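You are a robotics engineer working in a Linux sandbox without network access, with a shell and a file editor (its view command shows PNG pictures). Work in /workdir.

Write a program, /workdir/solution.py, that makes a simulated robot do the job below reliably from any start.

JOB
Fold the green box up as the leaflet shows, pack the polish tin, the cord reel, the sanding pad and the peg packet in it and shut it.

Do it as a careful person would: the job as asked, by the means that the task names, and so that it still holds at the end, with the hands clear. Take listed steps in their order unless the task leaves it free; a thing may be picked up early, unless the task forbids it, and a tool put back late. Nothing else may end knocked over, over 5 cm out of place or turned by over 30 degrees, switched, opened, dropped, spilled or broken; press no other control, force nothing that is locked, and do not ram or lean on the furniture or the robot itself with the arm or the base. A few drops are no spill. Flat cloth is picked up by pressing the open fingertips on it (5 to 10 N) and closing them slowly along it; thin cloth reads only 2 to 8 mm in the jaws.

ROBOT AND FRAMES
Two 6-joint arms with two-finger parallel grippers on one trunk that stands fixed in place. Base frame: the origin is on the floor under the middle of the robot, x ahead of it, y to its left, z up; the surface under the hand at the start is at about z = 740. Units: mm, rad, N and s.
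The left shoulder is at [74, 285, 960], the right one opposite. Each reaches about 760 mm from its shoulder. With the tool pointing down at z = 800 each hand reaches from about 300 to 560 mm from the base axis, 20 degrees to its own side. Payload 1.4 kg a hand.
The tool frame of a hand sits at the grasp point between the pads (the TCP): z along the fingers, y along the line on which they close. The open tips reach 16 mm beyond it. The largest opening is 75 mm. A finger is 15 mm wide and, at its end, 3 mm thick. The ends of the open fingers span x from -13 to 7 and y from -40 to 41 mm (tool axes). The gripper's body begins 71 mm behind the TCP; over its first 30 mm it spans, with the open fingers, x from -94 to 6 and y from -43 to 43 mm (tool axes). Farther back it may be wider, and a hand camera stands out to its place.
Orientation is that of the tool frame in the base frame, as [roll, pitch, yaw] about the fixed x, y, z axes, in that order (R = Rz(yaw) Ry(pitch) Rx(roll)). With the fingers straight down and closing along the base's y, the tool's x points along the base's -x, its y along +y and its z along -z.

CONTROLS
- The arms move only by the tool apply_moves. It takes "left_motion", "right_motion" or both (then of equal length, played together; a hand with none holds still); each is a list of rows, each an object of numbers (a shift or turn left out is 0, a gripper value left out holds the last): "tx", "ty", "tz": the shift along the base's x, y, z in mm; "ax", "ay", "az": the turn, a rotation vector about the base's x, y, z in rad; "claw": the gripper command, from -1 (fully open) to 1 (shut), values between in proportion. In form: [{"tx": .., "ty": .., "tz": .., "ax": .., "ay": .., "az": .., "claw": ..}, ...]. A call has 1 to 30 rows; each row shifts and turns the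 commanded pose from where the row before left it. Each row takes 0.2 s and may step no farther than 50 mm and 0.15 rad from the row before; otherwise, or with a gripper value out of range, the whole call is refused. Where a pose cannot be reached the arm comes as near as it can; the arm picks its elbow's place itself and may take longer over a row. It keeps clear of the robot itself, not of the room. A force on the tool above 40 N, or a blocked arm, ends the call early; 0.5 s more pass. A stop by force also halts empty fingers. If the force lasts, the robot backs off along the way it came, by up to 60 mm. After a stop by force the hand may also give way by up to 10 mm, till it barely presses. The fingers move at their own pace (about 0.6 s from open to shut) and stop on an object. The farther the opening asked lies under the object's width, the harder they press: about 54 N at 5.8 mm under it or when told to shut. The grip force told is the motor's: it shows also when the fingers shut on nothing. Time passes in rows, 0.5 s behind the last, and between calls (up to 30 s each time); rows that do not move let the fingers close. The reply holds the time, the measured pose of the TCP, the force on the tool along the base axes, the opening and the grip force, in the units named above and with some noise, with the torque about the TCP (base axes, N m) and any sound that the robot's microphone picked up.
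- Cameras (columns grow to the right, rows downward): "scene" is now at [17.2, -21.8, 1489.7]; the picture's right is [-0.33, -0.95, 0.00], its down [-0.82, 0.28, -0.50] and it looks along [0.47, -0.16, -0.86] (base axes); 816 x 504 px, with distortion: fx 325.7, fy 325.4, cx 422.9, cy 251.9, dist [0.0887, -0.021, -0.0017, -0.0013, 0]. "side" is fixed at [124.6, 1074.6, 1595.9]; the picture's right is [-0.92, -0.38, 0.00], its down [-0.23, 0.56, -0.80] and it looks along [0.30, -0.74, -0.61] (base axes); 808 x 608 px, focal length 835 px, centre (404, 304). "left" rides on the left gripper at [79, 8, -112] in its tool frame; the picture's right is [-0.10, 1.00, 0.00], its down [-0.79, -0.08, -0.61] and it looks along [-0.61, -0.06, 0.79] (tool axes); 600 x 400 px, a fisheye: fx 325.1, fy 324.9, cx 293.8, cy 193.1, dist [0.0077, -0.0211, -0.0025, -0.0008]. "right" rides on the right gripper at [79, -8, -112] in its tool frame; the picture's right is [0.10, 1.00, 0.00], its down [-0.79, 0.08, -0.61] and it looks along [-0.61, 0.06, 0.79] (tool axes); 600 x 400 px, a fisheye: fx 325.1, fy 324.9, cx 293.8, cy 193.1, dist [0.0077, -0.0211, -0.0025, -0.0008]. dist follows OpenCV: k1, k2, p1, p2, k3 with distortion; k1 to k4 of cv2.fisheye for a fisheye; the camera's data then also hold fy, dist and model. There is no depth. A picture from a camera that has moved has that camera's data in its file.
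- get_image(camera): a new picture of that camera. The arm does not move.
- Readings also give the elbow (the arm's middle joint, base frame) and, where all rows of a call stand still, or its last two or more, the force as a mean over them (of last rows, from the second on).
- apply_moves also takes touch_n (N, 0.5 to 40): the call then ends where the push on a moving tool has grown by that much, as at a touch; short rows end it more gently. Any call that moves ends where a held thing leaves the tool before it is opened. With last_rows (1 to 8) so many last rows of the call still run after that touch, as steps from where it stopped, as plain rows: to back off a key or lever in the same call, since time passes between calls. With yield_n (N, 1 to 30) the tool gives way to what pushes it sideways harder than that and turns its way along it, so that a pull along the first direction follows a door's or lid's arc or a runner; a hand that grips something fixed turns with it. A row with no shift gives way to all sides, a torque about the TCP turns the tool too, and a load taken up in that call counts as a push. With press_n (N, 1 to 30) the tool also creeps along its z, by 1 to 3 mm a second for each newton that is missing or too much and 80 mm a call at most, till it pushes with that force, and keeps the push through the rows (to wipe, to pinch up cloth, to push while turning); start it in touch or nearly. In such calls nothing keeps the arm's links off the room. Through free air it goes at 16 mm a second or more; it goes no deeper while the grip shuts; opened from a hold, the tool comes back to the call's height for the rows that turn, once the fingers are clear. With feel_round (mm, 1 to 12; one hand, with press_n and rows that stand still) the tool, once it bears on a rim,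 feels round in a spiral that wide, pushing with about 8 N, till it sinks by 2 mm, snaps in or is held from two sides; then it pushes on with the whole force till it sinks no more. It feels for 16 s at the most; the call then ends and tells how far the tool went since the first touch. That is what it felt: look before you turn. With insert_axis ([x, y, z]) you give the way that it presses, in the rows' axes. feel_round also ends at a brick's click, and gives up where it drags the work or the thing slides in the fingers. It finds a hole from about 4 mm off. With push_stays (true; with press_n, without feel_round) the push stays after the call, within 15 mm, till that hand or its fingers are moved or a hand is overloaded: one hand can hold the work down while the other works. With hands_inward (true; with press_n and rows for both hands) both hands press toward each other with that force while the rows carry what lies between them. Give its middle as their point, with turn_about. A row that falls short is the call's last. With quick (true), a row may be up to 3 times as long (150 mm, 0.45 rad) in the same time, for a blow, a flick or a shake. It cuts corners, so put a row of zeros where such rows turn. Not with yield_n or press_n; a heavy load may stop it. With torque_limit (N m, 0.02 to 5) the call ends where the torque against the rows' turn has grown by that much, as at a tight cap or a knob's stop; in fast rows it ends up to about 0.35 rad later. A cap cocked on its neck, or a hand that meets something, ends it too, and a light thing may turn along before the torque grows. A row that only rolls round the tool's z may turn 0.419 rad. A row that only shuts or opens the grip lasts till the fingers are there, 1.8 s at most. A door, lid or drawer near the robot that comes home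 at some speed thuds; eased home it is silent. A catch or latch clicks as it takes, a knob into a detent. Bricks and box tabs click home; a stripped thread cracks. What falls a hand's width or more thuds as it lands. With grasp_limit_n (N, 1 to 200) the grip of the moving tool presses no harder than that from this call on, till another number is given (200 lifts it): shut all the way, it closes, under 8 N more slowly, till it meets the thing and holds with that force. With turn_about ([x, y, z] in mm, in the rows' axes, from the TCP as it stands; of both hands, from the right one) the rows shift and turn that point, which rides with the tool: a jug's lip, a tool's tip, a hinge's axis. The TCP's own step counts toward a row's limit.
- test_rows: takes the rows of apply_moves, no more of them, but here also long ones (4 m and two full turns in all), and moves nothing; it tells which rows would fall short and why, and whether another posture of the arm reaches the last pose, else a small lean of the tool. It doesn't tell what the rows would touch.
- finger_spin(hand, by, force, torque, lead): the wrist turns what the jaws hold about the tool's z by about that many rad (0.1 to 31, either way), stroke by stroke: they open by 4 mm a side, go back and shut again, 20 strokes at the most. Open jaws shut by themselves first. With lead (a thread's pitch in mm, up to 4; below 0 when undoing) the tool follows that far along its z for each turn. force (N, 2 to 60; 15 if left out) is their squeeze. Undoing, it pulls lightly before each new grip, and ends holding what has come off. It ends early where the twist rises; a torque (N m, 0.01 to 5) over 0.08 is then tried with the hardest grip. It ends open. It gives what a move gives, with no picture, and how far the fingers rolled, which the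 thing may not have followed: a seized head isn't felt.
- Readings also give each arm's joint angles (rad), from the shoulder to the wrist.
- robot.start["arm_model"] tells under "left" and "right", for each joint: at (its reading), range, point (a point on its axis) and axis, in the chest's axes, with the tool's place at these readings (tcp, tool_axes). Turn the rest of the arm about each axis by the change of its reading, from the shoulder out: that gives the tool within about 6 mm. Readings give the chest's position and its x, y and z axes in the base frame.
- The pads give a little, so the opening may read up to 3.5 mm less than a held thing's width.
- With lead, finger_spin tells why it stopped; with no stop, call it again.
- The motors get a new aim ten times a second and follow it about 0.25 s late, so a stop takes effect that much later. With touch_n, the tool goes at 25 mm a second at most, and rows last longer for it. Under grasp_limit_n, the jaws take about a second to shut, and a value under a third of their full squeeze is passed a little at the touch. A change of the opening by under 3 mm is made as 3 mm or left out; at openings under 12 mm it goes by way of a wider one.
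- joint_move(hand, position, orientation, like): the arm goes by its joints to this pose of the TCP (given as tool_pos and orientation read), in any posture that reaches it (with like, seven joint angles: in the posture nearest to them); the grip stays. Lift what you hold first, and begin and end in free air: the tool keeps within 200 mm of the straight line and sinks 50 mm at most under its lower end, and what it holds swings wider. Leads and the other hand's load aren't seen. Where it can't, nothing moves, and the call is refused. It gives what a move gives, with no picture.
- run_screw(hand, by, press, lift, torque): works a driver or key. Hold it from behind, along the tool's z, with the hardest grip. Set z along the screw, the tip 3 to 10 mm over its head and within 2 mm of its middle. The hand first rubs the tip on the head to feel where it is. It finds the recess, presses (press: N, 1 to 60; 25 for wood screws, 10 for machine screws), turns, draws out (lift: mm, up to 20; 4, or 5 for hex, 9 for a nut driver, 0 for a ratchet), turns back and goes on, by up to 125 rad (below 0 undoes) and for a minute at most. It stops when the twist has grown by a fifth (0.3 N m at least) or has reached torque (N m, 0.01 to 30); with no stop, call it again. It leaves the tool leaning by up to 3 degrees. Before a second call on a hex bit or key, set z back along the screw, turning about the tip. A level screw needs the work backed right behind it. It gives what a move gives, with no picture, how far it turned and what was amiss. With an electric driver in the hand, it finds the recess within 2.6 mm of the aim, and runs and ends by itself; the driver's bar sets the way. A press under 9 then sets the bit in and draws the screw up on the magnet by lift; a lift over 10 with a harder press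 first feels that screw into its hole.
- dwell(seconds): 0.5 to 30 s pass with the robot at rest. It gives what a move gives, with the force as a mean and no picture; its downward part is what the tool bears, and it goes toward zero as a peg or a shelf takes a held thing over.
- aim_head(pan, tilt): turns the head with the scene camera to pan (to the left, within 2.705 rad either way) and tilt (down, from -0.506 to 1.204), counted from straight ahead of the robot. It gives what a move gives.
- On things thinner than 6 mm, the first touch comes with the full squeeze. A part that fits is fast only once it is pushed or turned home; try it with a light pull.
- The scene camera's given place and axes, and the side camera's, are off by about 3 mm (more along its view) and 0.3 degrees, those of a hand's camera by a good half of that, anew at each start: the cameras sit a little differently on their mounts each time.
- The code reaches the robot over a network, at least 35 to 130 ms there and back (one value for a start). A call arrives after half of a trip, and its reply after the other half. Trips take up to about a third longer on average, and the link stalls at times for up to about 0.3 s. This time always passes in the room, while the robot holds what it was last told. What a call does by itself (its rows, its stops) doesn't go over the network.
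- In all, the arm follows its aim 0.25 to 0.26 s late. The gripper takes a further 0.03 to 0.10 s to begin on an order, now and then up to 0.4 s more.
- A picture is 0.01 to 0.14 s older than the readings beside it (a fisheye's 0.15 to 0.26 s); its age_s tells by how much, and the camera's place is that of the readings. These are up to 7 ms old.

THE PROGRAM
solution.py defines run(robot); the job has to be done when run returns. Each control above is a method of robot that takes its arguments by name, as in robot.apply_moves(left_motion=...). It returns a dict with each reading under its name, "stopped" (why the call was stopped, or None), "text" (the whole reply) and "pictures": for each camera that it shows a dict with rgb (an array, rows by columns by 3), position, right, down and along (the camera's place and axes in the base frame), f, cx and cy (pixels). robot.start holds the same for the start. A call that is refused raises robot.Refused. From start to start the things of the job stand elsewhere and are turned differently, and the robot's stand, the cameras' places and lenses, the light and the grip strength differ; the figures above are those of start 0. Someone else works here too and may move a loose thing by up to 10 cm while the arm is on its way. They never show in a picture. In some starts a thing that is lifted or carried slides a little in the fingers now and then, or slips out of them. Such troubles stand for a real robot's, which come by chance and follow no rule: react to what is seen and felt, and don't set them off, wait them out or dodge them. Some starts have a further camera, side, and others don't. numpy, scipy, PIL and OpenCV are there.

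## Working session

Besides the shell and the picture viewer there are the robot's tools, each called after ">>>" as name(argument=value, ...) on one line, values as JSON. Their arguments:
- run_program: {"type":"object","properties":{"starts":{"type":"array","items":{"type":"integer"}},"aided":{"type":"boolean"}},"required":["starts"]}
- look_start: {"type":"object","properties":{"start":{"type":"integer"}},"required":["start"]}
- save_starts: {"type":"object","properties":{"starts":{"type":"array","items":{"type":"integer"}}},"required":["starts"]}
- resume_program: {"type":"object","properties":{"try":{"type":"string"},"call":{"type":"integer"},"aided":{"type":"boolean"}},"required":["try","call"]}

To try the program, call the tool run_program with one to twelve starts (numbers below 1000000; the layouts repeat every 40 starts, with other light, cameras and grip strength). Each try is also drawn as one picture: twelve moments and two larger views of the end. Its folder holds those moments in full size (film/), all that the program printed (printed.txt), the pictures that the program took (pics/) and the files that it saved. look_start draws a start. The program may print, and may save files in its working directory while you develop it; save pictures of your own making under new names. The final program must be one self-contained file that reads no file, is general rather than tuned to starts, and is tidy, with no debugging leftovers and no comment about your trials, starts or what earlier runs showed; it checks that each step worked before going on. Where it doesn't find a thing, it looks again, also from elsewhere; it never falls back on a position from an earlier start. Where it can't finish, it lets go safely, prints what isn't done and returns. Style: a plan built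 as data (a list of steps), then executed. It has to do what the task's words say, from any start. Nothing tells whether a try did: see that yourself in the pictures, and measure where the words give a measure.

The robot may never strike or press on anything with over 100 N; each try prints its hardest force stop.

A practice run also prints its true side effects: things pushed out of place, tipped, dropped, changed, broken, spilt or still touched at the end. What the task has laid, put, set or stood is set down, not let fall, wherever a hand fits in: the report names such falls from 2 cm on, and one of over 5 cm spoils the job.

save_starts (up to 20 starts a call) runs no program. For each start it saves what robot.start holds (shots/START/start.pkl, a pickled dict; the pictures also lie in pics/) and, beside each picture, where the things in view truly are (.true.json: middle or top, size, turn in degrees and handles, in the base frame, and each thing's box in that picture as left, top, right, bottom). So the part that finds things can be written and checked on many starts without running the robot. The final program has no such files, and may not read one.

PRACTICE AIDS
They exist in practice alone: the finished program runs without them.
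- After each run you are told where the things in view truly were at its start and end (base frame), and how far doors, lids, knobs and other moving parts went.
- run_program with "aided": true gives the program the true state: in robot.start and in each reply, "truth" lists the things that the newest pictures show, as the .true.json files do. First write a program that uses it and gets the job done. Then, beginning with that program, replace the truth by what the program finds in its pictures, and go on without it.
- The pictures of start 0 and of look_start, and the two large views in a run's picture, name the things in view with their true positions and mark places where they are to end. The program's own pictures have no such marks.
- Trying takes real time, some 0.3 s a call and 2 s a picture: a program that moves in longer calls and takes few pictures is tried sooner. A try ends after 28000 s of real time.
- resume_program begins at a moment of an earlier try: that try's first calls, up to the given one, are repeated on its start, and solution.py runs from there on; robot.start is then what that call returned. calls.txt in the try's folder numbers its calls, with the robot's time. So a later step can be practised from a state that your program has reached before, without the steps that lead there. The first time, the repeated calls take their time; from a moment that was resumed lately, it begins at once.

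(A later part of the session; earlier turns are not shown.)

```bash
cd /workdir; cat src/p2.py
```

```text
# ---------------------------------------------------------------- pictures

def camera_pose(picture):
    u, _, v = np.linalg.svd(np.array([picture['right'], picture['down'], picture['along']]).T)
    return pose(u @ v, picture['position'])


class View:
    """A picture, the pose of its camera and the balls that cover the robot in it."""

    def __init__(self, picture, T, balls):
        self.picture, self.T, self.balls = picture, T, list(zip(at(inv(T), balls[:, :3]), balls[:, 3]))
        self.rgb = cv2.GaussianBlur(picture['rgb'].astype(np.float32), (0, 0), 0.6)
        self.excess = self.rgb[..., 1] - self.rgb[..., 0]
        self.hue = self.excess / (self.rgb[..., 1] + self.rgb[..., 0] + 20)
        self.green = ramp(self.hue, 0, 0.15)

    @property
    def eye(self):
        return self.T[:3, 3]

    def pixels(self, points, T=None):
        p, (x, y, z) = self.picture, np.moveaxis(at(inv(self.T if T is None else T), points), -1, 0)
        d = p.get('dist', [0] * 5)
        if p.get('model') == 'fisheye':
            r = np.hypot(x, y) + 1e-9
            t = np.arctan2(r, z)
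            k = t * np.polyval([d[3], d[2], d[1], d[0], 1], t * t) / r
            a, b, out = x * k, y * k, t > 1.05
        else:
            x, y = x / np.maximum(z, 1e-3), y / np.maximum(z, 1e-3)
            r2 = x * x + y * y
            k = np.polyval([d[4], d[1], d[0], 1], r2)
            a, b = x * k + 2 * d[2] * x * y + d[3] * (r2 + 2 * x * x), y * k + d[2] * (r2 + 2 * y * y) + 2 * d[3] * x * y
            out = r2 > 2.2
        return np.where(out[..., None], -1e4, np.stack([p['f'] * a + p['cx'], p.get('fy', p['f']) * b + p['cy']], -1))

    def shows(self, points):
        """Which points lie in the picture and are not behind the robot."""
        px, rays = self.pixels(points), at(inv(self.T), points)
        shown = ((px > 4) & (px < np.array(self.rgb.shape[1::-1]) - 5)).all(-1)
        far = norm(rays, axis=-1)
        for offset, radius in self.balls:
            along = np.clip(rays @ offset / far, 0, far)
            shown &= offset @ offset - 2 * along * (rays @ offset) / far + along ** 2 > radius ** 2
        return shown

    @staticmethod
    def sample(image, px):
        return map_coordinates(image, np.moveaxis(px, -1, 0)[::-1], order=1, mode='nearest')


class Map:
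    """A view spread out on a level plane: rows run along x, columns along y."""

    def __init__(self, view, x, y, z, cell):
        self.view, self.origin, self.z, self.cell = view, vec(x[0], y[0]), z, cell
        X, Y = np.meshgrid(np.arange(*x, cell), np.arange(*y, cell), indexing='ij')
        self.points = np.stack([X, Y, np.full(X.shape, TABLE + z)], -1)
        self.px = view.pixels(self.points).astype(np.float32)
        self.shown = view.shows(self.points)

    def spread(self, image):
        return cv2.remap(image, self.px[..., 0], self.px[..., 1], cv2.INTER_LINEAR)

    def cast(self, points):
        """Where points appear on the plane."""
        eye = self.view.eye
        return (eye + (points - eye) * ((TABLE + self.z - eye[2]) / (points[:, 2] - eye[2]))[:, None])[:, :2]

    def paint(self, shapes, origin=None, size=None):
        origin = self.origin if origin is None else origin
        mask = np.zeros(self.shown.shape if size is None else (size, size), np.uint8)
        for shape in shapes:
            cells = np.round((shape[:, :2] - origin)[:, ::-1] / self.cell * 16).astype(np.int32)
            cv2.fillConvexPoly(mask, cv2.convexHull(cells), 1, shift=4)
        return mask

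    def match(self, signs, shapes, middle, reach, border):
        """Slide the shapes over a map of +1 (like them) and -1 (unlike): how well they fit at each cell, -1 to 1."""
        n = int(reach / self.cell)
        inside = self.paint(shapes, middle - n * self.cell, 2 * n + 1)
        ring = cv2.dilate(inside, disc(border / self.cell)) - inside
        template = (inside / inside.sum() - ring / ring.sum()).astype(np.float32) / 2
        return cv2.filter2D(signs.astype(np.float32), -1, template, borderType=cv2.BORDER_CONSTANT)

    def peak(self, scores):
        best = np.unravel_index(scores.argmax(), scores.shape)
        return scores[best], *self.points[best][:2]


def disc(radius):
    return cv2.getStructuringElement(cv2.MORPH_ELLIPSE, (2 * int(radius) + 1,) * 2)


# ---------------------------------------------------------------- seeing the box

def visible_edges(view, box, only=None):
    """Points on the box where green meets something else: a step to the bench, or a cut edge's brown stripe."""
    keep = np.isin(RIM_PANEL, [NAMES.index(name) for name in only or NAMES])
    index, point, normal, cut = RIM_PANEL[keep], RIM_POINT[keep], RIM_NORMAL[keep], RIM_CUT[keep]
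    P = box.place(index, point)
    out, up = box.place(index, point + normal) - P, box.place(index, point + (0, 0, 1)) - P
    sight = view.eye - P
    pixel = norm(sight, axis=1)[:, None] / view.picture['f']
    face = np.sign(np.sum(up * sight, 1))[:, None]
    across = np.cross(np.cross(out, up), sight)
    across *= np.sign(np.sum(across * out, 1))[:, None] / (norm(across, axis=1)[:, None] + 1e-9)
    width = np.maximum(-2 * HALF * np.sum(face * up * across, 1), 0)[:, None] * cut[:, None]
    corner = P + face * up * HALF
    inner = box.hit(view.eye, corner - 2.5 * pixel * across)
    outer = box.hit(view.eye, corner + (width + 2.5 * pixel) * across)
    clear = (box.hit(view.eye, P) > -12) & (np.minimum(inner, outer) > -25) & view.shows(P)
    clear &= view.shows(P + 6 * pixel * across)
    step = np.isfinite(inner) & np.isinf(outer)
    stripe = np.isfinite(inner) & np.isfinite(outer) & (width[:, 0] > 0.6 * pixel[:, 0]) & (outer > 12)
    keep = clear & (step | stripe)
    point = point + np.where(step[:, None], face * vec(0, 0, HALF), 0)
    way = view.pixels(P + across) - view.pixels(P)
    return index[keep], point[keep], (way / (norm(way, axis=1)[:, None] + 1e-9))[keep], stripe[keep], (width / pixel)[keep, 0]


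def edge_strength(view, px, way, stripe, width, shifts):
    """How much the picture looks like each edge, when that is shifted across itself by some pixels."""
    def hue(offset):
        spots = px[:, None] + way[:, None] * (shifts + offset)[..., None]
        along = way[:, None, ::-1] * (1, -1)
        return np.mean([view.sample(view.hue, spots + t * along) for t in (-1, 0, 1)], 0)
    half = np.where(stripe, width / 2 + 1.5, 1.5)[:, None]
    inside, middle, outside = hue(-half), hue(0 * half), hue(half)
    beside = np.minimum(inside, outside)
    dip = (beside - middle) / np.minimum(0.04 * width, 0.15).clip(0.03)[:, None] * ramp(beside, 0.05, 0.12)
    return np.where(stripe[:, None], np.minimum(dip, 1.5), ramp(inside, 0, 0.15) - ramp(outside, 0, 0.15))


def find_edges(view, box, reach, only=None):
    """The box's edges as panel, point on it, direction across it, and the pixel where each is seen."""
    index, point, way, stripe, width = visible_edges(view, box, only)
    px, shifts = view.pixels(box.place(index, point)), np.arange(-reach, reach + .1, .5)
    strength = edge_strength(view, px, way, stripe, width, shifts)
    best = np.argmax(strength * (1 - 0.4 * np.abs(shifts) / reach), 1)
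    found = strength[np.arange(len(best)), best] > 0.35
    px = px + way * shifts[best][:, None]
    fine = np.arange(-3, 3.1, .5)
    profile = view.sample(view.excess, px[:, None] + way[:, None] * fine[:, None])
    high, low = profile[:, :2].mean(1, keepdims=True), profile[:, -2:].mean(1, keepdims=True)
    level = np.clip((profile - low) / np.maximum(high - low, 5), -.2, 1.2)
    dip = np.maximum(np.minimum(high, low) - profile, 0) + 1e-6
    px = px + way * np.where(stripe, dip @ fine / dip.sum(1), level.sum(1) / 2 - 3.25)[:, None]
    return index[found], point[found], way[found], px[found], len(found)


def settle(residuals, x, prior, scale):
    """Robust Gauss-Newton steps on residuals in pixels, with a prior round zero; also gives the information."""
    for _ in range(3):
        r = residuals(x)
        J = np.array([(residuals(x + 0.05 * e) - r) / 0.05 for e in np.eye(len(x))]).T
        weight = 1 / (1 + (r / scale) ** 2)
        information = (J.T * weight) @ J + np.diag(prior ** -2.)
        x = x - np.linalg.solve(information, J.T @ (weight * r) + x * prior ** -2.)
    return x, information


def fit_box(views, box, spread, reaches=(6, 3, 2)):
    """Fit the values named in spread to the edges; gives the box, each value's error and the share of edges found."""
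    names, x = list(spread), np.zeros(len(spread))

    def moved(x):
        return box.but({name: box[name] + d for name, d in zip(names, x)})

    for reach in reaches:
        scales = [max(1, 300 / norm(view.eye - box.frame[:3, 3])) for view in views]
        seen = [find_edges(view, moved(x), reach * k) for view, k in zip(views, scales)]

        def residuals(x):
            return np.concatenate([np.sum((view.pixels(moved(x).place(index, point)) - px) * way, 1) / k
                                   for view, k, (index, point, way, px, _) in zip(views, scales, seen)])
        x, information = settle(residuals, x, vec(*spread.values()), reach / 4)
    share = np.sum(np.abs(residuals(x)) < 1) / max(30, sum(edges[-1] for edges in seen))
    return moved(x), dict(zip(names, np.sqrt(np.diag(inv(information))))), share


def family(name):
    return [name] + [grandchild for child in NAMES if PANELS[child].parent == name for grandchild in family(child)]


def scan_fold(views, box, name, angles):
    """The angle, of those given, at which a panel's edges are best borne out by the pictures."""
    scores = []
    for angle in angles:
        trial, score = box.but({name: angle}), 0
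        for view in views:
            index, point, way, stripe, width = visible_edges(view, trial, family(name))
            strength = edge_strength(view, view.pixels(trial.place(index, point)), way, stripe, width, vec(-1, 0, 1))
            score += np.sum(np.clip(strength.max(1), 0, 0.8) - 0.3)
        scores.append(score)
    return float(angles[np.argmax(scores)])


def search_box(view, box, yaws):
    """Look for the box, folded as it is, all over the bench."""
    top = Map(view, (40, 900), (-550, 800), HALF, 4)
    signs, best = (2 * top.spread(view.green) - 1) * top.shown, (-1, box)
    for yaw in yaws:
        trial = box.but({'yaw': yaw})
        score, x, y = top.peak(top.match(signs, list(map(top.cast, trial.outlines())), vec(box['x'], box['y']), 380, 24))
        if score > best[0]:
            best = score, trial.but({'x': x, 'y': y})
    return best


def fit_camera(view, box, rough):
    """The camera's pose from the blank's outline, its information, and the share of edges found."""
    if rough:
        grid = vec(*[(u, v, HALF) for u in range(-220, 221, 12) for v in range(-270, 421, 12)])
        points = at(box.frame, grid)
        points = points[view.shows(points)]
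        inside, start = np.isfinite(box.hit(view.eye, points)) - .5, view.T

        def overlap(d):
            px = view.pixels(points, nudged(start, np.r_[0, 0, 0, d]))
            return (view.sample(view.green, px) - .5) @ inside
        best = np.zeros(3)
        for size in (14, 5):
            best = max((best + size * (vec(*d) - 2) for d in np.ndindex(5, 5, 5)), key=overlap)
        view.T = nudged(start, np.r_[0, 0, 0, best])
    start, x, lying = view.T, np.zeros(6), [name for name, T in box.panels().items() if T[2, 2] > 0.99]
    for reach in (24, 12, 6, 3):
        index, point, way, px, expected = find_edges(view, box, reach, lying)
        P = box.place(index, point)

        def residuals(x):
            return np.sum((view.pixels(P, nudged(start, x)) - px) * way, 1)
        x, information = settle(residuals, x, np.full(6, 15.), reach / 5)
        view.T = nudged(start, x)
    return view.T, information, np.sum(np.abs(residuals(x)) < 1) / max(60, expected)


# ---------------------------------------------------------------- seeing the bench and the things

def bench_colours(view, box):
    """The colours seen in a ring round the box."""
    top = Map(view, (box['x'] - 420, box['x'] + 420), (box['y'] - 420, box['y'] + 420), 0, 8)
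    covered = top.paint(map(top.cast, box.outlines()))
    ring = cv2.dilate(covered, disc(9)) > cv2.dilate(covered, disc(2))
    colours = top.spread(view.rgb)[ring & top.shown]
    return colours[(colours[:, 0] > colours[:, 2] * 1.03) & (colours[:, 0] < colours[:, 1] * 1.3)]


def tints(top, bench):
    """Lightness, redness and yellowness on a map, as logarithms of ratios to the bench's colour."""
    r, g, b = np.moveaxis(np.log((top.spread(top.view.rgb) + 6) / (bench + 6)), -1, 0).astype(np.float32)
    return g, r - g, g - b


LEAST_FIT = {'peg packet': 0.63, 'sanding pad': 0.6, 'polish tin': 0.45, 'cord reel': 0.45}


def unshaded(top, bench):
    """The tints, counted from the bare bench near each cell, since shadows change its colour."""
    light, red, yellow = maps = tints(top, bench)
    bare = (top.shown & (light > -1) & (np.abs(red - 0.06) < 0.11) & (np.abs(yellow - 0.07) < 0.1)).astype(np.float32)

    def blur(image):
        return cv2.GaussianBlur(image, (0, 0), 25 / top.cell)
    return [tint - blur(tint * bare) / (blur(bare) + 0.03) for tint in maps]


def likeness(name, top, bench, box):
    """How much each cell of a map looks like the thing, from 0 to 1; and the same for the packet's green stripe."""
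    light, red, yellow = (unshaded if name == 'peg packet' else tints)(top, bench)
    stripe = ramp(red, -0.06, -0.18) * (1 - cv2.dilate(top.paint(map(top.cast, box.outlines())), disc(2)))
    return {'cord reel': ramp(red, 0.2, 0.5),
            'polish tin': ramp(yellow, 0.05, 0.16) * ramp(red, 0.32, 0.22) * ramp(red, -0.2, -0.1),
            'sanding pad': ramp(yellow, -0.06, -0.15) * ramp(light, 0.15, -0.05) * ramp(red, -0.3, -0.2),
            'peg packet': np.maximum(ramp(yellow, -0.015, -0.06) * ramp(light, -0.25, -0.05) * ramp(red, -0.3, -0.15), stripe)}[name], stripe


def search_thing(name, top, signs, stripe):
    """The best place for a thing whose top lies in the map's plane: fit, x, y, yaw."""
    def fit(yaw, middle, depth):
        outline = footprint(name, *middle, yaw) + (0, 0, TABLE + top.z)
        scores = top.match(signs, [top.cast(np.r_[outline, outline - (0, 0, depth)])], middle, 90, 8)
        for side in (-1, 1) if name == 'peg packet' else ():
            band = at(flat(*middle, yaw), [(x, side * y, 0) for x in (-35, 35) for y in (11.5, 17.5)])
            scores = np.maximum(scores, 0.75 * scores + 0.5 * top.match(stripe, [band], middle, 60, 8))
        return *top.peak(scores), yaw

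    _, x, y, yaw = max(fit(yaw, top.points[..., :2].mean((0, 1)), 0) for yaw in range(0, 1 if is_round(name) else 180, 15))
    turns = [0] if is_round(name) else np.arange(-15, 16, 3)
    return vec(*max(fit(yaw + turn, vec(x, y), 0 if name == 'cord reel' else THINGS[name][2]) for turn in turns))


class Bench:
    """The bench's near edge, and how far each spot on it is from the big things that stand there."""

    def __init__(self, views, bench, box):
        top, other = (Map(view, (60, 900), (-700, 800), 0, 4) for view in views)
        self.origin, self.cell = top.origin, top.cell
        light, red, yellow = np.where(top.shown, tints(top, bench), tints(other, bench))
        bare = ramp(np.hypot(red, yellow), 0.075, 0.035) * ramp(light, -0.6, -0.35)
        seen = (top.shown | other.shown) & (cv2.dilate(top.paint(map(top.cast, box.outlines())), disc(3)) == 0)
        x, y = top.points[..., 0], top.points[..., 1]

        def band(line, low, high):
            beyond = x - line[0] - line[1] * y
            return seen & (np.abs(y) < 420) & (beyond > low) & (beyond <= high)

        line = max(product(np.arange(100, box['x'] - 40, 4), np.arange(-.06, .07, .02)),
                   key=lambda line: bare[band(line, 0, 40)].sum() - 2 * bare[band(line, -24, 0)].sum())
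        # The bench's front face shows as a darker strip before the edge itself.
        levels = vec(*[np.median(light[band(line, d - 2, d + 2)]) for d in range(0, 40, 4)])
        self.line = line[0] + 4 * np.argmax(levels > levels[-1] - 0.06), line[1]
        taken = (seen & (x > self.edge(y) + 12) & (bare < 0.4)).astype(np.uint8)
        taken = cv2.morphologyEx(cv2.morphologyEx(taken, cv2.MORPH_CLOSE, disc(1)), cv2.MORPH_OPEN, disc(2))
        fixed = cv2.morphologyEx(taken, cv2.MORPH_OPEN, disc(11))
        for _ in range(14):
            fixed = cv2.dilate(fixed, disc(1)) & taken
        outside, inside = (np.minimum(cv2.distanceTransform(mask, cv2.DIST_L2, 3), 200) for mask in (1 - fixed, fixed))
        self.free = (outside - inside) * top.cell

    def edge(self, y):
        return self.line[0] + self.line[1] * y

    def clearance(self, points):
        cells = (np.asarray(points)[..., :2] - self.origin) / self.cell
        values = map_coordinates(self.free, np.moveaxis(cells, -1, 0).reshape(2, -1), order=1, mode='nearest')
        return values.reshape(cells.shape[:-1])
```

```bash
cd /workdir; cat src/p3.py; cat src/p9.py; cat src/dev.py
```

```text
# ---------------------------------------------------------------- the robot

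class Key:
    """A place in some frame for a point of the hand, with the hand's turn, its opening and its push."""

    def __init__(self, frame, p, R, opening=None, push=(0, 0, 0), tip=TIP, rows=1, grip=False):
        self.p, self.R, self.push = at(frame, p), frame[:3, :3] @ R, frame[:3, :3] @ push
        self.opening, self.tip, self.rows, self.grip = opening, vec(*tip), rows, grip

    @property
    def pose(self):
        return pose(self.R, self.p - self.R @ self.tip)

    def but(self, shift=0, **changes):
        key = copy.copy(self)
        vars(key).update(changes, p=self.p + shift)
        return key

    def back(self, length):
        """The key drawn back along the fingers, with no push."""
        return self.but(-length * self.R[:, 2], push=np.zeros(3), rows=1)

    def over(self, height, **changes):
        """The same key at a height above the bench, with no push."""
        return self.but(vec(0, 0, TABLE + height - self.p[2]), **{'push': np.zeros(3), 'rows': 1, **changes})


class Stopped(Trouble):
    """The robot has ended a move early."""


class Rig:
    """The robot, with what is known of its errors, of the bench and of the things on it."""

    def __init__(self, robot):
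        self.robot, self.reading = robot, dict(robot.start)
        self.arms = {hand: Arm(hand, inv(self.read(hand)) @ camera_pose(robot.start['pictures'][hand])) for hand in HANDS}
        self.command = {hand: self.read(hand) for hand in HANDS}
        self.jaws = {hand: self.opening(hand) for hand in HANDS}
        self.last = {hand: Key(self.read(hand), (0, 0, 0), np.eye(3), tip=(0, 0, 0)) for hand in HANDS}
        self.head_error, self.sightings, self.placements, self.colours = np.zeros(6), [], [], {}
        self.box, self.bench, self.things, self.sounds = Box(x=400, y=100), None, {}, []

    def call(self, control, **arguments):
        reply = getattr(self.robot, control)(**arguments)
        self.reading.update(reply)
        self.sounds += re.findall(r'click', reply['text'])
        return reply

    def wait(self, seconds):
        self.call('dwell', seconds=seconds)

    def read(self, hand):
        return pose(Rotation.from_euler('xyz', self.reading[hand + '_orientation']).as_matrix(), self.reading[hand + '_tool_pos'])

    def opening(self, hand):
        return self.reading[hand + '_opening']

    def tool(self, hand):
        return self.arms[hand].tool(backward(hand, self.read(hand)))

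    def miss(self, hand, key):
        """How far the hand's point is short of the key."""
        return key.p - at(self.tool(hand), key.tip)

    # ------------------------------------------------------------ moving

    def aim(self, hand, key):
        """The joint angles to ask for: the soft joints give the push when they are held back from them."""
        q = self.arms[hand].joints(key.pose)
        T, points, axes = forward(hand, q)
        return np.clip(q + np.cross(axes, at(T, key.tip) - points) @ key.push / 1000 / STIFFNESS, LOW, HIGH)

    def path(self, hand, start, key, count):
        """Poses from start to the key: the tool turns as the joints would take it, and goes round the trunk on long ways."""
        q0, q1, poses = backward(hand, start), self.aim(hand, key), [start]
        a, b = start[:3, 3], forward(hand, q1)[0][:3, 3]
        for t in np.linspace(0, 1, count + 1)[1:]:
            p = a + t * (b - a)
            if norm(b - a) > 200:
                p[:2] *= max(1, min(380, norm(a[:2]) + t * (norm(b[:2]) - norm(a[:2]))) / norm(p[:2]))
            T = pose(forward(hand, q0 + t * (q1 - q0))[0][:3, :3], p)
            poses.append(forward(hand, np.clip(backward(hand, T), LOW, HIGH))[0])
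        return poses[-1], np.array([apart(b, a) / (1, 1, 1, 200, 200, 200) for a, b in zip(poses, poses[1:])])

    def rows(self, keys, step):
        """The rows that take each hand to its key, all in the same time."""
        count = max(key.rows for key in keys.values())
        while True:
            paths = {hand: self.path(hand, self.command[hand], key, count) for hand, key in keys.items()}
            size = max(max(norm(s[:3]) / step, norm(s[3:]) / 0.12) for _, steps in paths.values() for s in steps)
            if size <= 1:
                break
            count = int(np.ceil(count * size))
        rows = {}
        for hand, key in keys.items():
            self.command[hand], steps = paths[hand]
            rows[hand] = [dict(zip(('tx', 'ty', 'tz', 'ax', 'ay', 'az'), s.tolist())) for s in steps]
            if key.grip or key.opening is not None:
                openings = np.zeros(count) if key.grip else np.linspace(self.jaws[hand], key.opening, count + 1)[1:]
                for row, opening in zip(rows[hand], openings):
                    row['claw'] = float(np.clip(1 - opening / 37.5, -1, 1))
                self.jaws[hand] = openings[-1]
            self.last[hand] = key
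        return rows

    def go(self, hand, *keys, **options):
        self.together([{hand: key} for key in keys], **options)

    def together(self, stages, step=20, retries=2, **options):
        """Take the hands through the stages, each a key for every hand that moves; after a stop, go on from there."""
        hands = list(stages[0])
        for hand in hands:
            if self.last[hand].grip:
                self.jaws[hand] = self.opening(hand)
        parts = [self.rows(stage, step) for stage in stages]
        stage_of = [i for i, part in enumerate(parts) for _ in part[hands[0]]]
        rows = {hand + '_motion': [row for part in parts for row in part[hand]] for hand in hands}
        for first in range(0, len(stage_of), 30):
            reply = self.call('apply_moves', **{name: r[first:first + 30] for name, r in rows.items()}, **options)
            short = re.search(r'out of reach.*', reply['text'])
            if reply['stopped'] or short:
                row = re.search(r'row (\d+)', reply['stopped'] or short.group())
                stage = stage_of[min(first + (int(row.group(1)) - 1 if row else 0), len(stage_of) - 1)]
                return self.go_on(stages[stage:], reply['stopped'], step, retries, options)

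    def go_on(self, stages, stop, step, retries, options):
        """After a stop, try the rest again; a place that is just out of reach is passed over."""
        short = max(norm(self.miss(hand, key)) for hand, key in stages[0].items())
        self.sync(*(HANDS if stop else stages[0]))
        for hand in HANDS:
            if hand in stages[0]:
                self.jaws[hand], self.last[hand] = self.opening(hand), self.here(hand, stages[0][hand])
            elif stop and self.last[hand].push.any():
                self.go(hand, self.last[hand], retries=0)
        if stop and not retries:
            raise Stopped(stop)
        if not stop and short > 12:
            raise Trouble('a place is out of reach')
        if stop or stages[1:]:
            self.together(stages if stop else stages[1:], step, retries - bool(stop), **options)

    def here(self, hand, key):
        """The key, moved to where the hand has got to."""
        return key.but(-self.miss(hand, key), R=self.tool(hand)[:3, :3], push=np.zeros(3), opening=None, rows=4)

    def sync(self, *hands):
        """In free air: count further moves from where the hands have got to, which takes out their sag."""
        for hand in hands:
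            self.command[hand] = self.read(hand)

    def hover(self, hand, key, height, **changes):
        self.go(hand, key.over(height, **changes), step=40)
        self.sync(hand)

    def lift(self, hand, height=110):
        """Ease the push off and go straight up."""
        key = self.last[hand].but(push=np.zeros(3), opening=None, grip=False, rows=3)
        if key.p[2] < TABLE + height:
            self.go(hand, key.but(vec(0, 0, 4)), key.over(height), step=25)

    def park(self, *hands):
        for hand in hands:
            self.lift(hand)
            key = Key(BENCH, (280, 1.4 * SHOULDER[hand][1], 170), lean(0, 10), 75)
            if norm(key.p - self.last[hand].p) > 1:
                self.go(hand, key, step=45)

    def servo(self, hand, keys, bias=0, passes=2, mask=1, limit=25, gain=0.9, **options):
        """Go through the keys, shifted by a bias that grows by what the hand falls short of the last."""
        for _ in range(passes):
            self.go(hand, *[key.but(bias) for key in keys], **options)
            keys, miss = keys[-1:], self.miss(hand, keys[-1])
            miss = mask @ miss if np.ndim(mask) else miss
            bias = np.clip(bias + gain * miss, -limit, limit)
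            if norm(miss) < 2:
                break
        return bias

    def fits(self, hand, key, margin=6):
        """Whether the arm reaches the key and keeps off the big things on the bench there."""
        q = self.arms[hand].joints(key.pose)
        if room(q) < margin:
            return False
        balls = self.arms[hand].balls(q, 75)
        return (self.bench.clearance(balls) > balls[:, 3] - 0.35 * (balls[:, 2] - TABLE)).all()

    def allowed(self, hand, *keys):
        """Whether the robot itself finds nothing in the way of these keys."""
        start, rows = self.command[hand], []
        for key in keys:
            start, steps = self.path(hand, start, key, 2)
            rows += [dict(zip(('tx', 'ty', 'tz', 'ax', 'ay', 'az'), s.tolist())) for s in steps]
        return 'short by' not in self.call('test_rows', **{hand + '_motion': rows})['text']

    # ------------------------------------------------------------ looking

    def camera(self, name, given):
        """Where a camera truly is, from the place that the robot gives for it."""
        if name == 'scene':
            return nudged(given, self.head_error)
        return self.arms[name].camera(backward(name, given @ inv(self.arms[name].mount)))

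    def look(self, name):
        picture = self.call('get_image', camera=name)['pictures'][name]
        balls = [arm.balls(backward(hand, self.read(hand)), self.opening(hand))[:-3 if hand == name else None]
                 for hand, arm in self.arms.items()]
        return View(picture, self.camera(name, camera_pose(picture)), np.concatenate(balls))

    def sight(self, name, view, rough=False):
        """Note where a camera was in relation to the box, for the calibration."""
        view.T = self.camera(name, camera_pose(view.picture))
        T, information, share = fit_camera(view, self.box, rough)
        if share < 0.6:
            return False
        weights = inv(np.linalg.cholesky(0.5 * inv(information) + 0.09 * np.eye(6)))
        self.sightings.append((name, camera_pose(view.picture), len(self.placements) - 1, T, weights))
        self.colours.setdefault(name, []).extend(bench_colours(view, self.box)[::10])
        return True

    def adjust(self):
        """Fit the arms' and the head's errors, and the box's places, to all the sightings."""
        def residuals(x):
            self.arms[LEFT].error, self.arms[RIGHT].error, self.head_error = x[:15], x[15:30], x[30:36]
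            moves = [box.frame @ flat(*d) @ inv(box.frame) for box, d in zip(self.placements, x[36:].reshape(-1, 3))]
            return np.concatenate([weights @ apart(self.camera(name, given), moves[i] @ T)
                                   for name, given, i, T, weights in self.sightings])
        x = np.r_[self.arms[LEFT].error, self.arms[RIGHT].error, self.head_error, np.zeros(3 * len(self.placements))]
        spread = np.r_[Arm.SPREAD, Arm.SPREAD, [4] * 3, [1.3] * 3, [8, 8, 2] * len(self.placements)]
        for scale in (20, 2):
            x, _ = settle(residuals, x, spread, scale)
        residuals(x)
        box = self.placements[-1]
        (px, py, _), yaw = at(box.frame, (*x[-3:-1], 0)), box['yaw'] + x[-1]
        return box.but({'x': px, 'y': py, 'yaw': yaw})

    def colour(self, name):
        return np.median(self.colours[name], 0)

    def track(self, *hands, scans=()):
        """Bring the box up to date: its place and its folds; scans name folds to be sought anew, and between which angles."""
        views = [self.look(name) for name in ('scene', *hands)]
        box, share = self.follow(views, self.box)
        if share < 0.5:
            yaws = self.box['yaw'] + np.arange(-60, 61, 6)
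            box, share = max((box, share), self.follow(views, search_box(views[0], self.box, yaws)[1]), key=lambda fit: fit[1])
        for name, low, high in scans:
            box = box.but({name: scan_fold(views, box, name, np.arange(low, high + 1, 2.5))})
        if scans:
            box, share = self.follow(views, box)
        if share < 0.35:
            raise Trouble('the box is not seen')
        self.box = box
        return views

    @staticmethod
    def follow(views, box):
        spread = {'x': 10, 'y': 10, 'yaw': 4, **{name: 3 for name in NAMES if box[name]}}
        box, _, share = fit_box(views, box, spread)
        return box, share

    def expect(self, folds):
        self.box = self.box.but(folds)

    def spot(self, name, camera, view, x, y):
        """Look for a thing on the bench within x and y; gives its place, or None."""
        top = Map(view, x, y, THINGS[name][2], 2)
        free = (top.points[..., 0] > self.bench.edge(top.points[..., 1]) - 20) & (self.bench.clearance(top.points) > -10)
        signs = [(2 * like * free - 1) * top.shown for like in likeness(name, top, self.colour(camera), self.box)]
        score, *place = search_thing(name, top, *signs)
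        return vec(*place) if score > LEAST_FIT[name] else None


# ---------------------------------------------------------------- the plan

PLAN = [
    ('find the blank', survey),
    ('calibrate roughly', calibrate, 6),
    ('clear the way', clear_way),
    ('raise one side', raise_sides, 1),
    ('tow the blank to its place', place_box),
    ('calibrate', calibrate, 10),
    ('raise the other side', raise_sides, 2),
    ('set the far side upright', set_side, FAR),
    ('set the near side upright', set_side, NEAR),
    ('fold the far back ear in', fold_ear, FAR, 1),
    ('fold the near back ear in', fold_ear, NEAR, 1),
    ('fold the far front ear in', fold_ear, FAR, -1),
    ('fold the near front ear in', fold_ear, NEAR, -1),
    ('raise the front wall', raise_front),
    ('roll the inner wall over and lock it', lock_front),
    ('raise the near wing', raise_lid_flap, WING[NEAR], wing_crease(NEAR, 230), 146),
    ('raise the far wing', raise_lid_flap, WING[FAR], wing_crease(FAR, 230)),
    ('raise the tuck', raise_lid_flap, 'tuck', (0, 297.5, -90, 0)),
    ('set the far wing upright', set_wing, FAR),
    ('set the near wing upright', set_wing, NEAR),
    *[(f'pack the {name}', pack, name) for name in PLACES],
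    ('shut the lid', shut_lid),
    ('take the hands away', lambda rig: rig.park(*HANDS)),
]
TRIES = 5


def let_go(rig):
    """Set down or open whatever the hands hold, gently, and take them away."""
    for hand in HANDS:
        key = rig.here(hand, rig.last[hand])
        with suppress(Trouble):
            if key.grip and rig.opening(hand) > 25:
                rig.go(hand, key.over(8), touch_n=6, retries=0)
                key = rig.here(hand, key)
        with suppress(Trouble):
            key = key.but(grip=False, opening=min(rig.opening(hand) + 14 * key.grip, 75))
            rig.go(hand, key, key.back(max(0, TABLE + 75 - key.p[2])))
    for hand in HANDS * 2:
        with suppress(Trouble):
            rig.park(hand)


def attempt(rig, step, *arguments):
    """Carry out a step; after a trouble, free the hands, look and try again. Gives the trouble that stays, if any."""
    trouble = None
    for _ in range(TRIES):
        try:
            if trouble:
                let_go(rig)
                if rig.bench:
                    rig.track()
            return step(rig, *arguments)
        except (Trouble, rig.robot.Refused) as error:
            trouble = error
    return trouble


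def run(robot):
    rig = Rig(robot)
    for number, (title, *step) in enumerate(PLAN):
        trouble = attempt(rig, *step)
        if trouble:
            attempt(rig, let_go)
            print(f'Stopped: {trouble}. Not done:', '; '.join(title for title, *_ in PLAN[number:]))
            return
    print('The box is folded, packed and shut.')


# ================================================================ DEV ONLY
import pickle, base64, zlib, time, traceback
np.set_printoptions(precision=1, suppress=True, linewidth=220, formatter={'float': lambda x: f'{x:.1f}', 'int': str})
D = dict(n=0, truth={}, t0=time.time())
KNOWN = ('time:', 'left_', 'right_', 'chest', 'head pan', 'left joints allow', 'right joints allow', 'taken', 'stops so far')
OLD = {'near': 'left', 'far': 'right'}
def P(*a):
    with open('out.txt', 'a') as f: print(f"[{D['n']}]", *a, file=f)
def tname(n):
    if n == 'tuck': return 'lid flap'
    w = n.split(); return ' '.join([OLD.get(w[0], w[0])] + w[1:]).replace('wing', 'lid wing')
def short(n): return {'front wall': 'FW', 'back wall': 'BW', 'inner wall': 'IW', 'wall top': 'WT'}.get(n) or (''.join(w[0] for w in n.split()) if ' ' in n else n[:3])
def true_box():
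    t = D['truth']; b = t.get('green box')
    if not b: return None
    return Box(x=b['centre'][0], y=b['centre'][1], yaw=b['yaw'], **{n: t[tname(n)]['now'] for n in NAMES[1:] if 'now' in t.get(tname(n), {})})
def tstr(rig):
    t = true_box()
    if not t: return ' '.join(f"{short(n)}={rig.box[n]:.0f}" for n in ['x', 'y', 'yaw'] + NAMES if rig.box[n])
    b = rig.box
    return f"at {t['x']:.0f},{t['y']:.0f},{t['yaw']:.0f} err {b['x']-t['x']:.1f},{b['y']-t['y']:.1f},{wrap(b['yaw']-t['yaw']):.1f} " + ' '.join(
        f"{short(n)}={t[n]:.0f}" + (f"({b[n]-t[n]:+.0f})" if abs(b[n] - t[n]) > 4 else '') for n in NAMES[1:] if changed(n, t[n]) or abs(b[n] - t[n]) > 4)
def changed(n, v, k='shown'):
    s = D.setdefault(k, {})
    if abs(s.get(n, 0) - v) > 2.5: s[n] = v; return True
_call = Rig.call
def call(self, control, **k):
    D['n'] += 1; r = _call(self, control, **k)
    for t in r.get('truth') or []: D['truth'][t['name'].replace('green box ', '')] = t
    for l in r['text'].split('\n'):
        if l and not any(l.startswith(x) for x in KNOWN) and (control != 'test_rows' or DEV.get('tests')): P('  TEXT', l.replace('; the commanded pose is now the measured one', '').replace(', approached as far as the arm can', '')[:150])
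    if control == 'apply_moves':
        with open('moves.txt', 'a') as f:
            for h in HANDS:
                if h + '_motion' in k or self.last[h].push.any():
                    key, R = self.last[h], self.box.frame[:3, :3]
                    if h + '_motion' not in k and not DEV.get('holder'): continue
                    tool = R.T @ self.arms[h].tool(backward(h, self.read(h)))[:3, :3] @ key.R.T @ R
                    lag = np.degrees(backward(h, self.command[h]) - backward(h, self.read(h)))
                    print(f"[{D['n']}]", h[0].upper() if h + '_motion' in k else h[0], len(k.get(h + '_motion', ())), 'at', at(inv(self.box.frame), key.p).round().astype(int), 'miss', self.miss(h, key) @ R, 'ang', np.degrees(unrot(tool)), 'push', (key.push @ R).round().astype(int),
                          'F', (np.array(r[h + '_wrist_force']) @ R).round().astype(int), 'lag', int(np.abs(lag[3:]).max()), round(norm((self.command[h] - self.read(h))[:3, 3])), 'o', self.opening(h), 'STOP' if r['stopped'] else '', file=f)
        if D.get('step') and any(w in D['step'] for w in DEV.get('peek', ())):
            D['n'] += 1; p = _call(self, 'get_image', camera=DEV.get('cam', 'scene'))
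            for t in p.get('truth') or []: D['truth'][t['name'].replace('green box ', '')] = t
            t = true_box()
            with open('moves.txt', 'a') as f: f.seek(f.tell() - 1); f.truncate(); print(' |', f"{t['x']:.0f},{t['y']:.0f},{t['yaw']:.0f}", *[f"{short(n)}={t[n]:.0f}" for n in NAMES[1:] if changed(n, t[n], 'peeked')], *[f"{t[n]:.1f}" for n in DEV.get('show', ())], file=f)
    return r
Rig.call = call
_together = Rig.together
def together(self, stages, *a, **k):
    if DEV.get('split') and any(w in D['step'] for w in DEV.get('peek', ())):
        for stage in stages: _together(self, [stage], *a, **k)
    else: _together(self, stages, *a, **k)
Rig.together = together
_look = Rig.look
def look(self, name):
    v = _look(self, name)
    if DEV.get('save'):
        pic = dict(v.picture); pic['rgb'] = None
        pickle.dump(dict(picture=pic, T=v.T, balls=np.array([(*at(v.T, c), r) for c, r in v.balls]), box=dict(self.box), true=dict(true_box() or {}), truth={k: D['truth'].get(k) for k in THINGS},
                         colour=self.colour(name) if name in self.colours else None, step=D.get('step')), open(f"v{D['n']:04d}_{name}.pkl", 'wb'))
    return v
Rig.look = look
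_track = Rig.track
def track(self, *a, **k):
    try: r = _track(self, *a, **k)
    except Trouble:
        P('  LOST', tstr(self))
        if not DEV.get('cheat'): raise
        r = None; self.box = true_box()
    P('  track', ''.join(x[0] for x in a), tstr(self), f"sh={D.get('share', 0):.2f}"); t = true_box()
    if DEV.get('cheat') and t:
        if np.hypot(t['x'] - self.box['x'], t['y'] - self.box['y']) > 9: self.box = self.box.but({n: t[n] for n in ('x', 'y', 'yaw')}); P('  CHEAT place')
        self.box = self.box.but({n: t[n] if abs(t[n]) > 3 else 0 for n in NAMES[1:] if abs(t[n] - self.box[n]) > 5})
    return r
_follow = Rig.follow
def follow(*a, **k):
    r = _follow(*a, **k); D['share'] = r[1]; return r
Rig.follow = staticmethod(follow)
Rig.track = track
_spot = Rig.spot
def spot(self, name, camera, *a):
    r = _spot(self, name, camera, *a); t = D['truth'].get(name)
    if r is None: P('  spot', name, camera, 'NONE')
    elif t:
        e = r - (*t['centre'][:2], t['yaw']); e[2] = 0 if is_round(name) else wrap(e[2], 180)
        if camera != 'scene' or np.abs(e).max() > 6: P('  spot', name, camera, r, 'err', e)
    return r
Rig.spot = spot
def traced(f):
    def g(rig, *a, **k):
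        P(' ', f.__name__, *[round(x) if isinstance(x, float) else x for x in a if isinstance(x, (str, int, float))])
        try: return f(rig, *a, **k)
        except Trouble as e: raise
    return g
def state(rig): return {k: v for k, v in vars(rig).items() if k not in ('robot', 'reading')}
class U(pickle.Unpickler):
    def find_class(self, m, n): return globals()[n] if n in ('Arm', 'Box', 'Key', 'Bench') else super().find_class(m, n)
def plain(o):
    if isinstance(o, Box): return ('@Box', dict(o))
    if isinstance(o, (Arm, Key, Bench)): return ('@' + type(o).__name__, plain(vars(o)))
    if isinstance(o, dict): return {k: plain(v) for k, v in o.items()}
    if isinstance(o, list): return [plain(v) for v in o]
    return o
def unplain(o):
    if isinstance(o, tuple) and len(o) == 2 and isinstance(o[0], str) and o[0].startswith('@'):
        if o[0] == '@Box': return Box(o[1])
        x = object.__new__(globals()[o[0][1:]]); vars(x).update(unplain(o[1])); return x
    if isinstance(o, dict): return {k: unplain(v) for k, v in o.items()}
    if isinstance(o, list): return [unplain(v) for v in o]
    return o
def run(robot):
    if 'STATES' in globals():
        st = min((pickle.loads(zlib.decompress(base64.b64decode(x))) for x in STATES), key=lambda st: abs(st['reading']['time'] - robot.start['time'])); D.update(st['D']); D['t0'] = time.time()
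        rig = object.__new__(Rig); vars(rig).update(unplain(st['rig'])); rig.robot = robot; rig.reading = {**st['reading'], **robot.start}; first = st['number']
    else:
        rig = Rig(robot); first = 0
    globals()['TRIES'] = DEV.get('tries', 1)
    for n in DEV.get('trace', ()): globals()[n] = traced(globals()[n])
    for number, (title, step, *a) in enumerate(PLAN):
        if number < first: continue
        open(f's{number:02d}_{D["n"]}.txt', 'wb').write(base64.b64encode(zlib.compress(pickle.dumps(dict(D=D, rig=plain(state(rig)), number=number,
             reading={k: v for k, v in rig.reading.items() if k not in ('pictures', 'truth')})))))
        if number > DEV.get('last', 99) or number >= first + DEV.get('only', 99): break
        P(f"=== {number} {title} t={rig.reading['time']:.0f} real={time.time()-D['t0']:.0f}"); D['step'] = title
        def logged(rig, *a):
            try: return step(rig, *a)
            except (Trouble, robot.Refused) as e: P('  TROUBLE', str(e)[:70]); raise
        try: trouble = attempt(rig, logged, *a)
        except Exception: P('CRASH', traceback.format_exc()[-900:]); return
        if step is calibrate:
            P('  cal', len(rig.sightings), *[rig.arms[h].error for h in HANDS], rig.head_error)
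        if step is survey: P('  edge', rig.bench.line, tstr(rig))
        if trouble: P('FAILED', title, trouble); return
    P('END', f"t={rig.reading['time']:.0f} real={time.time()-D['t0']:.0f}")
```

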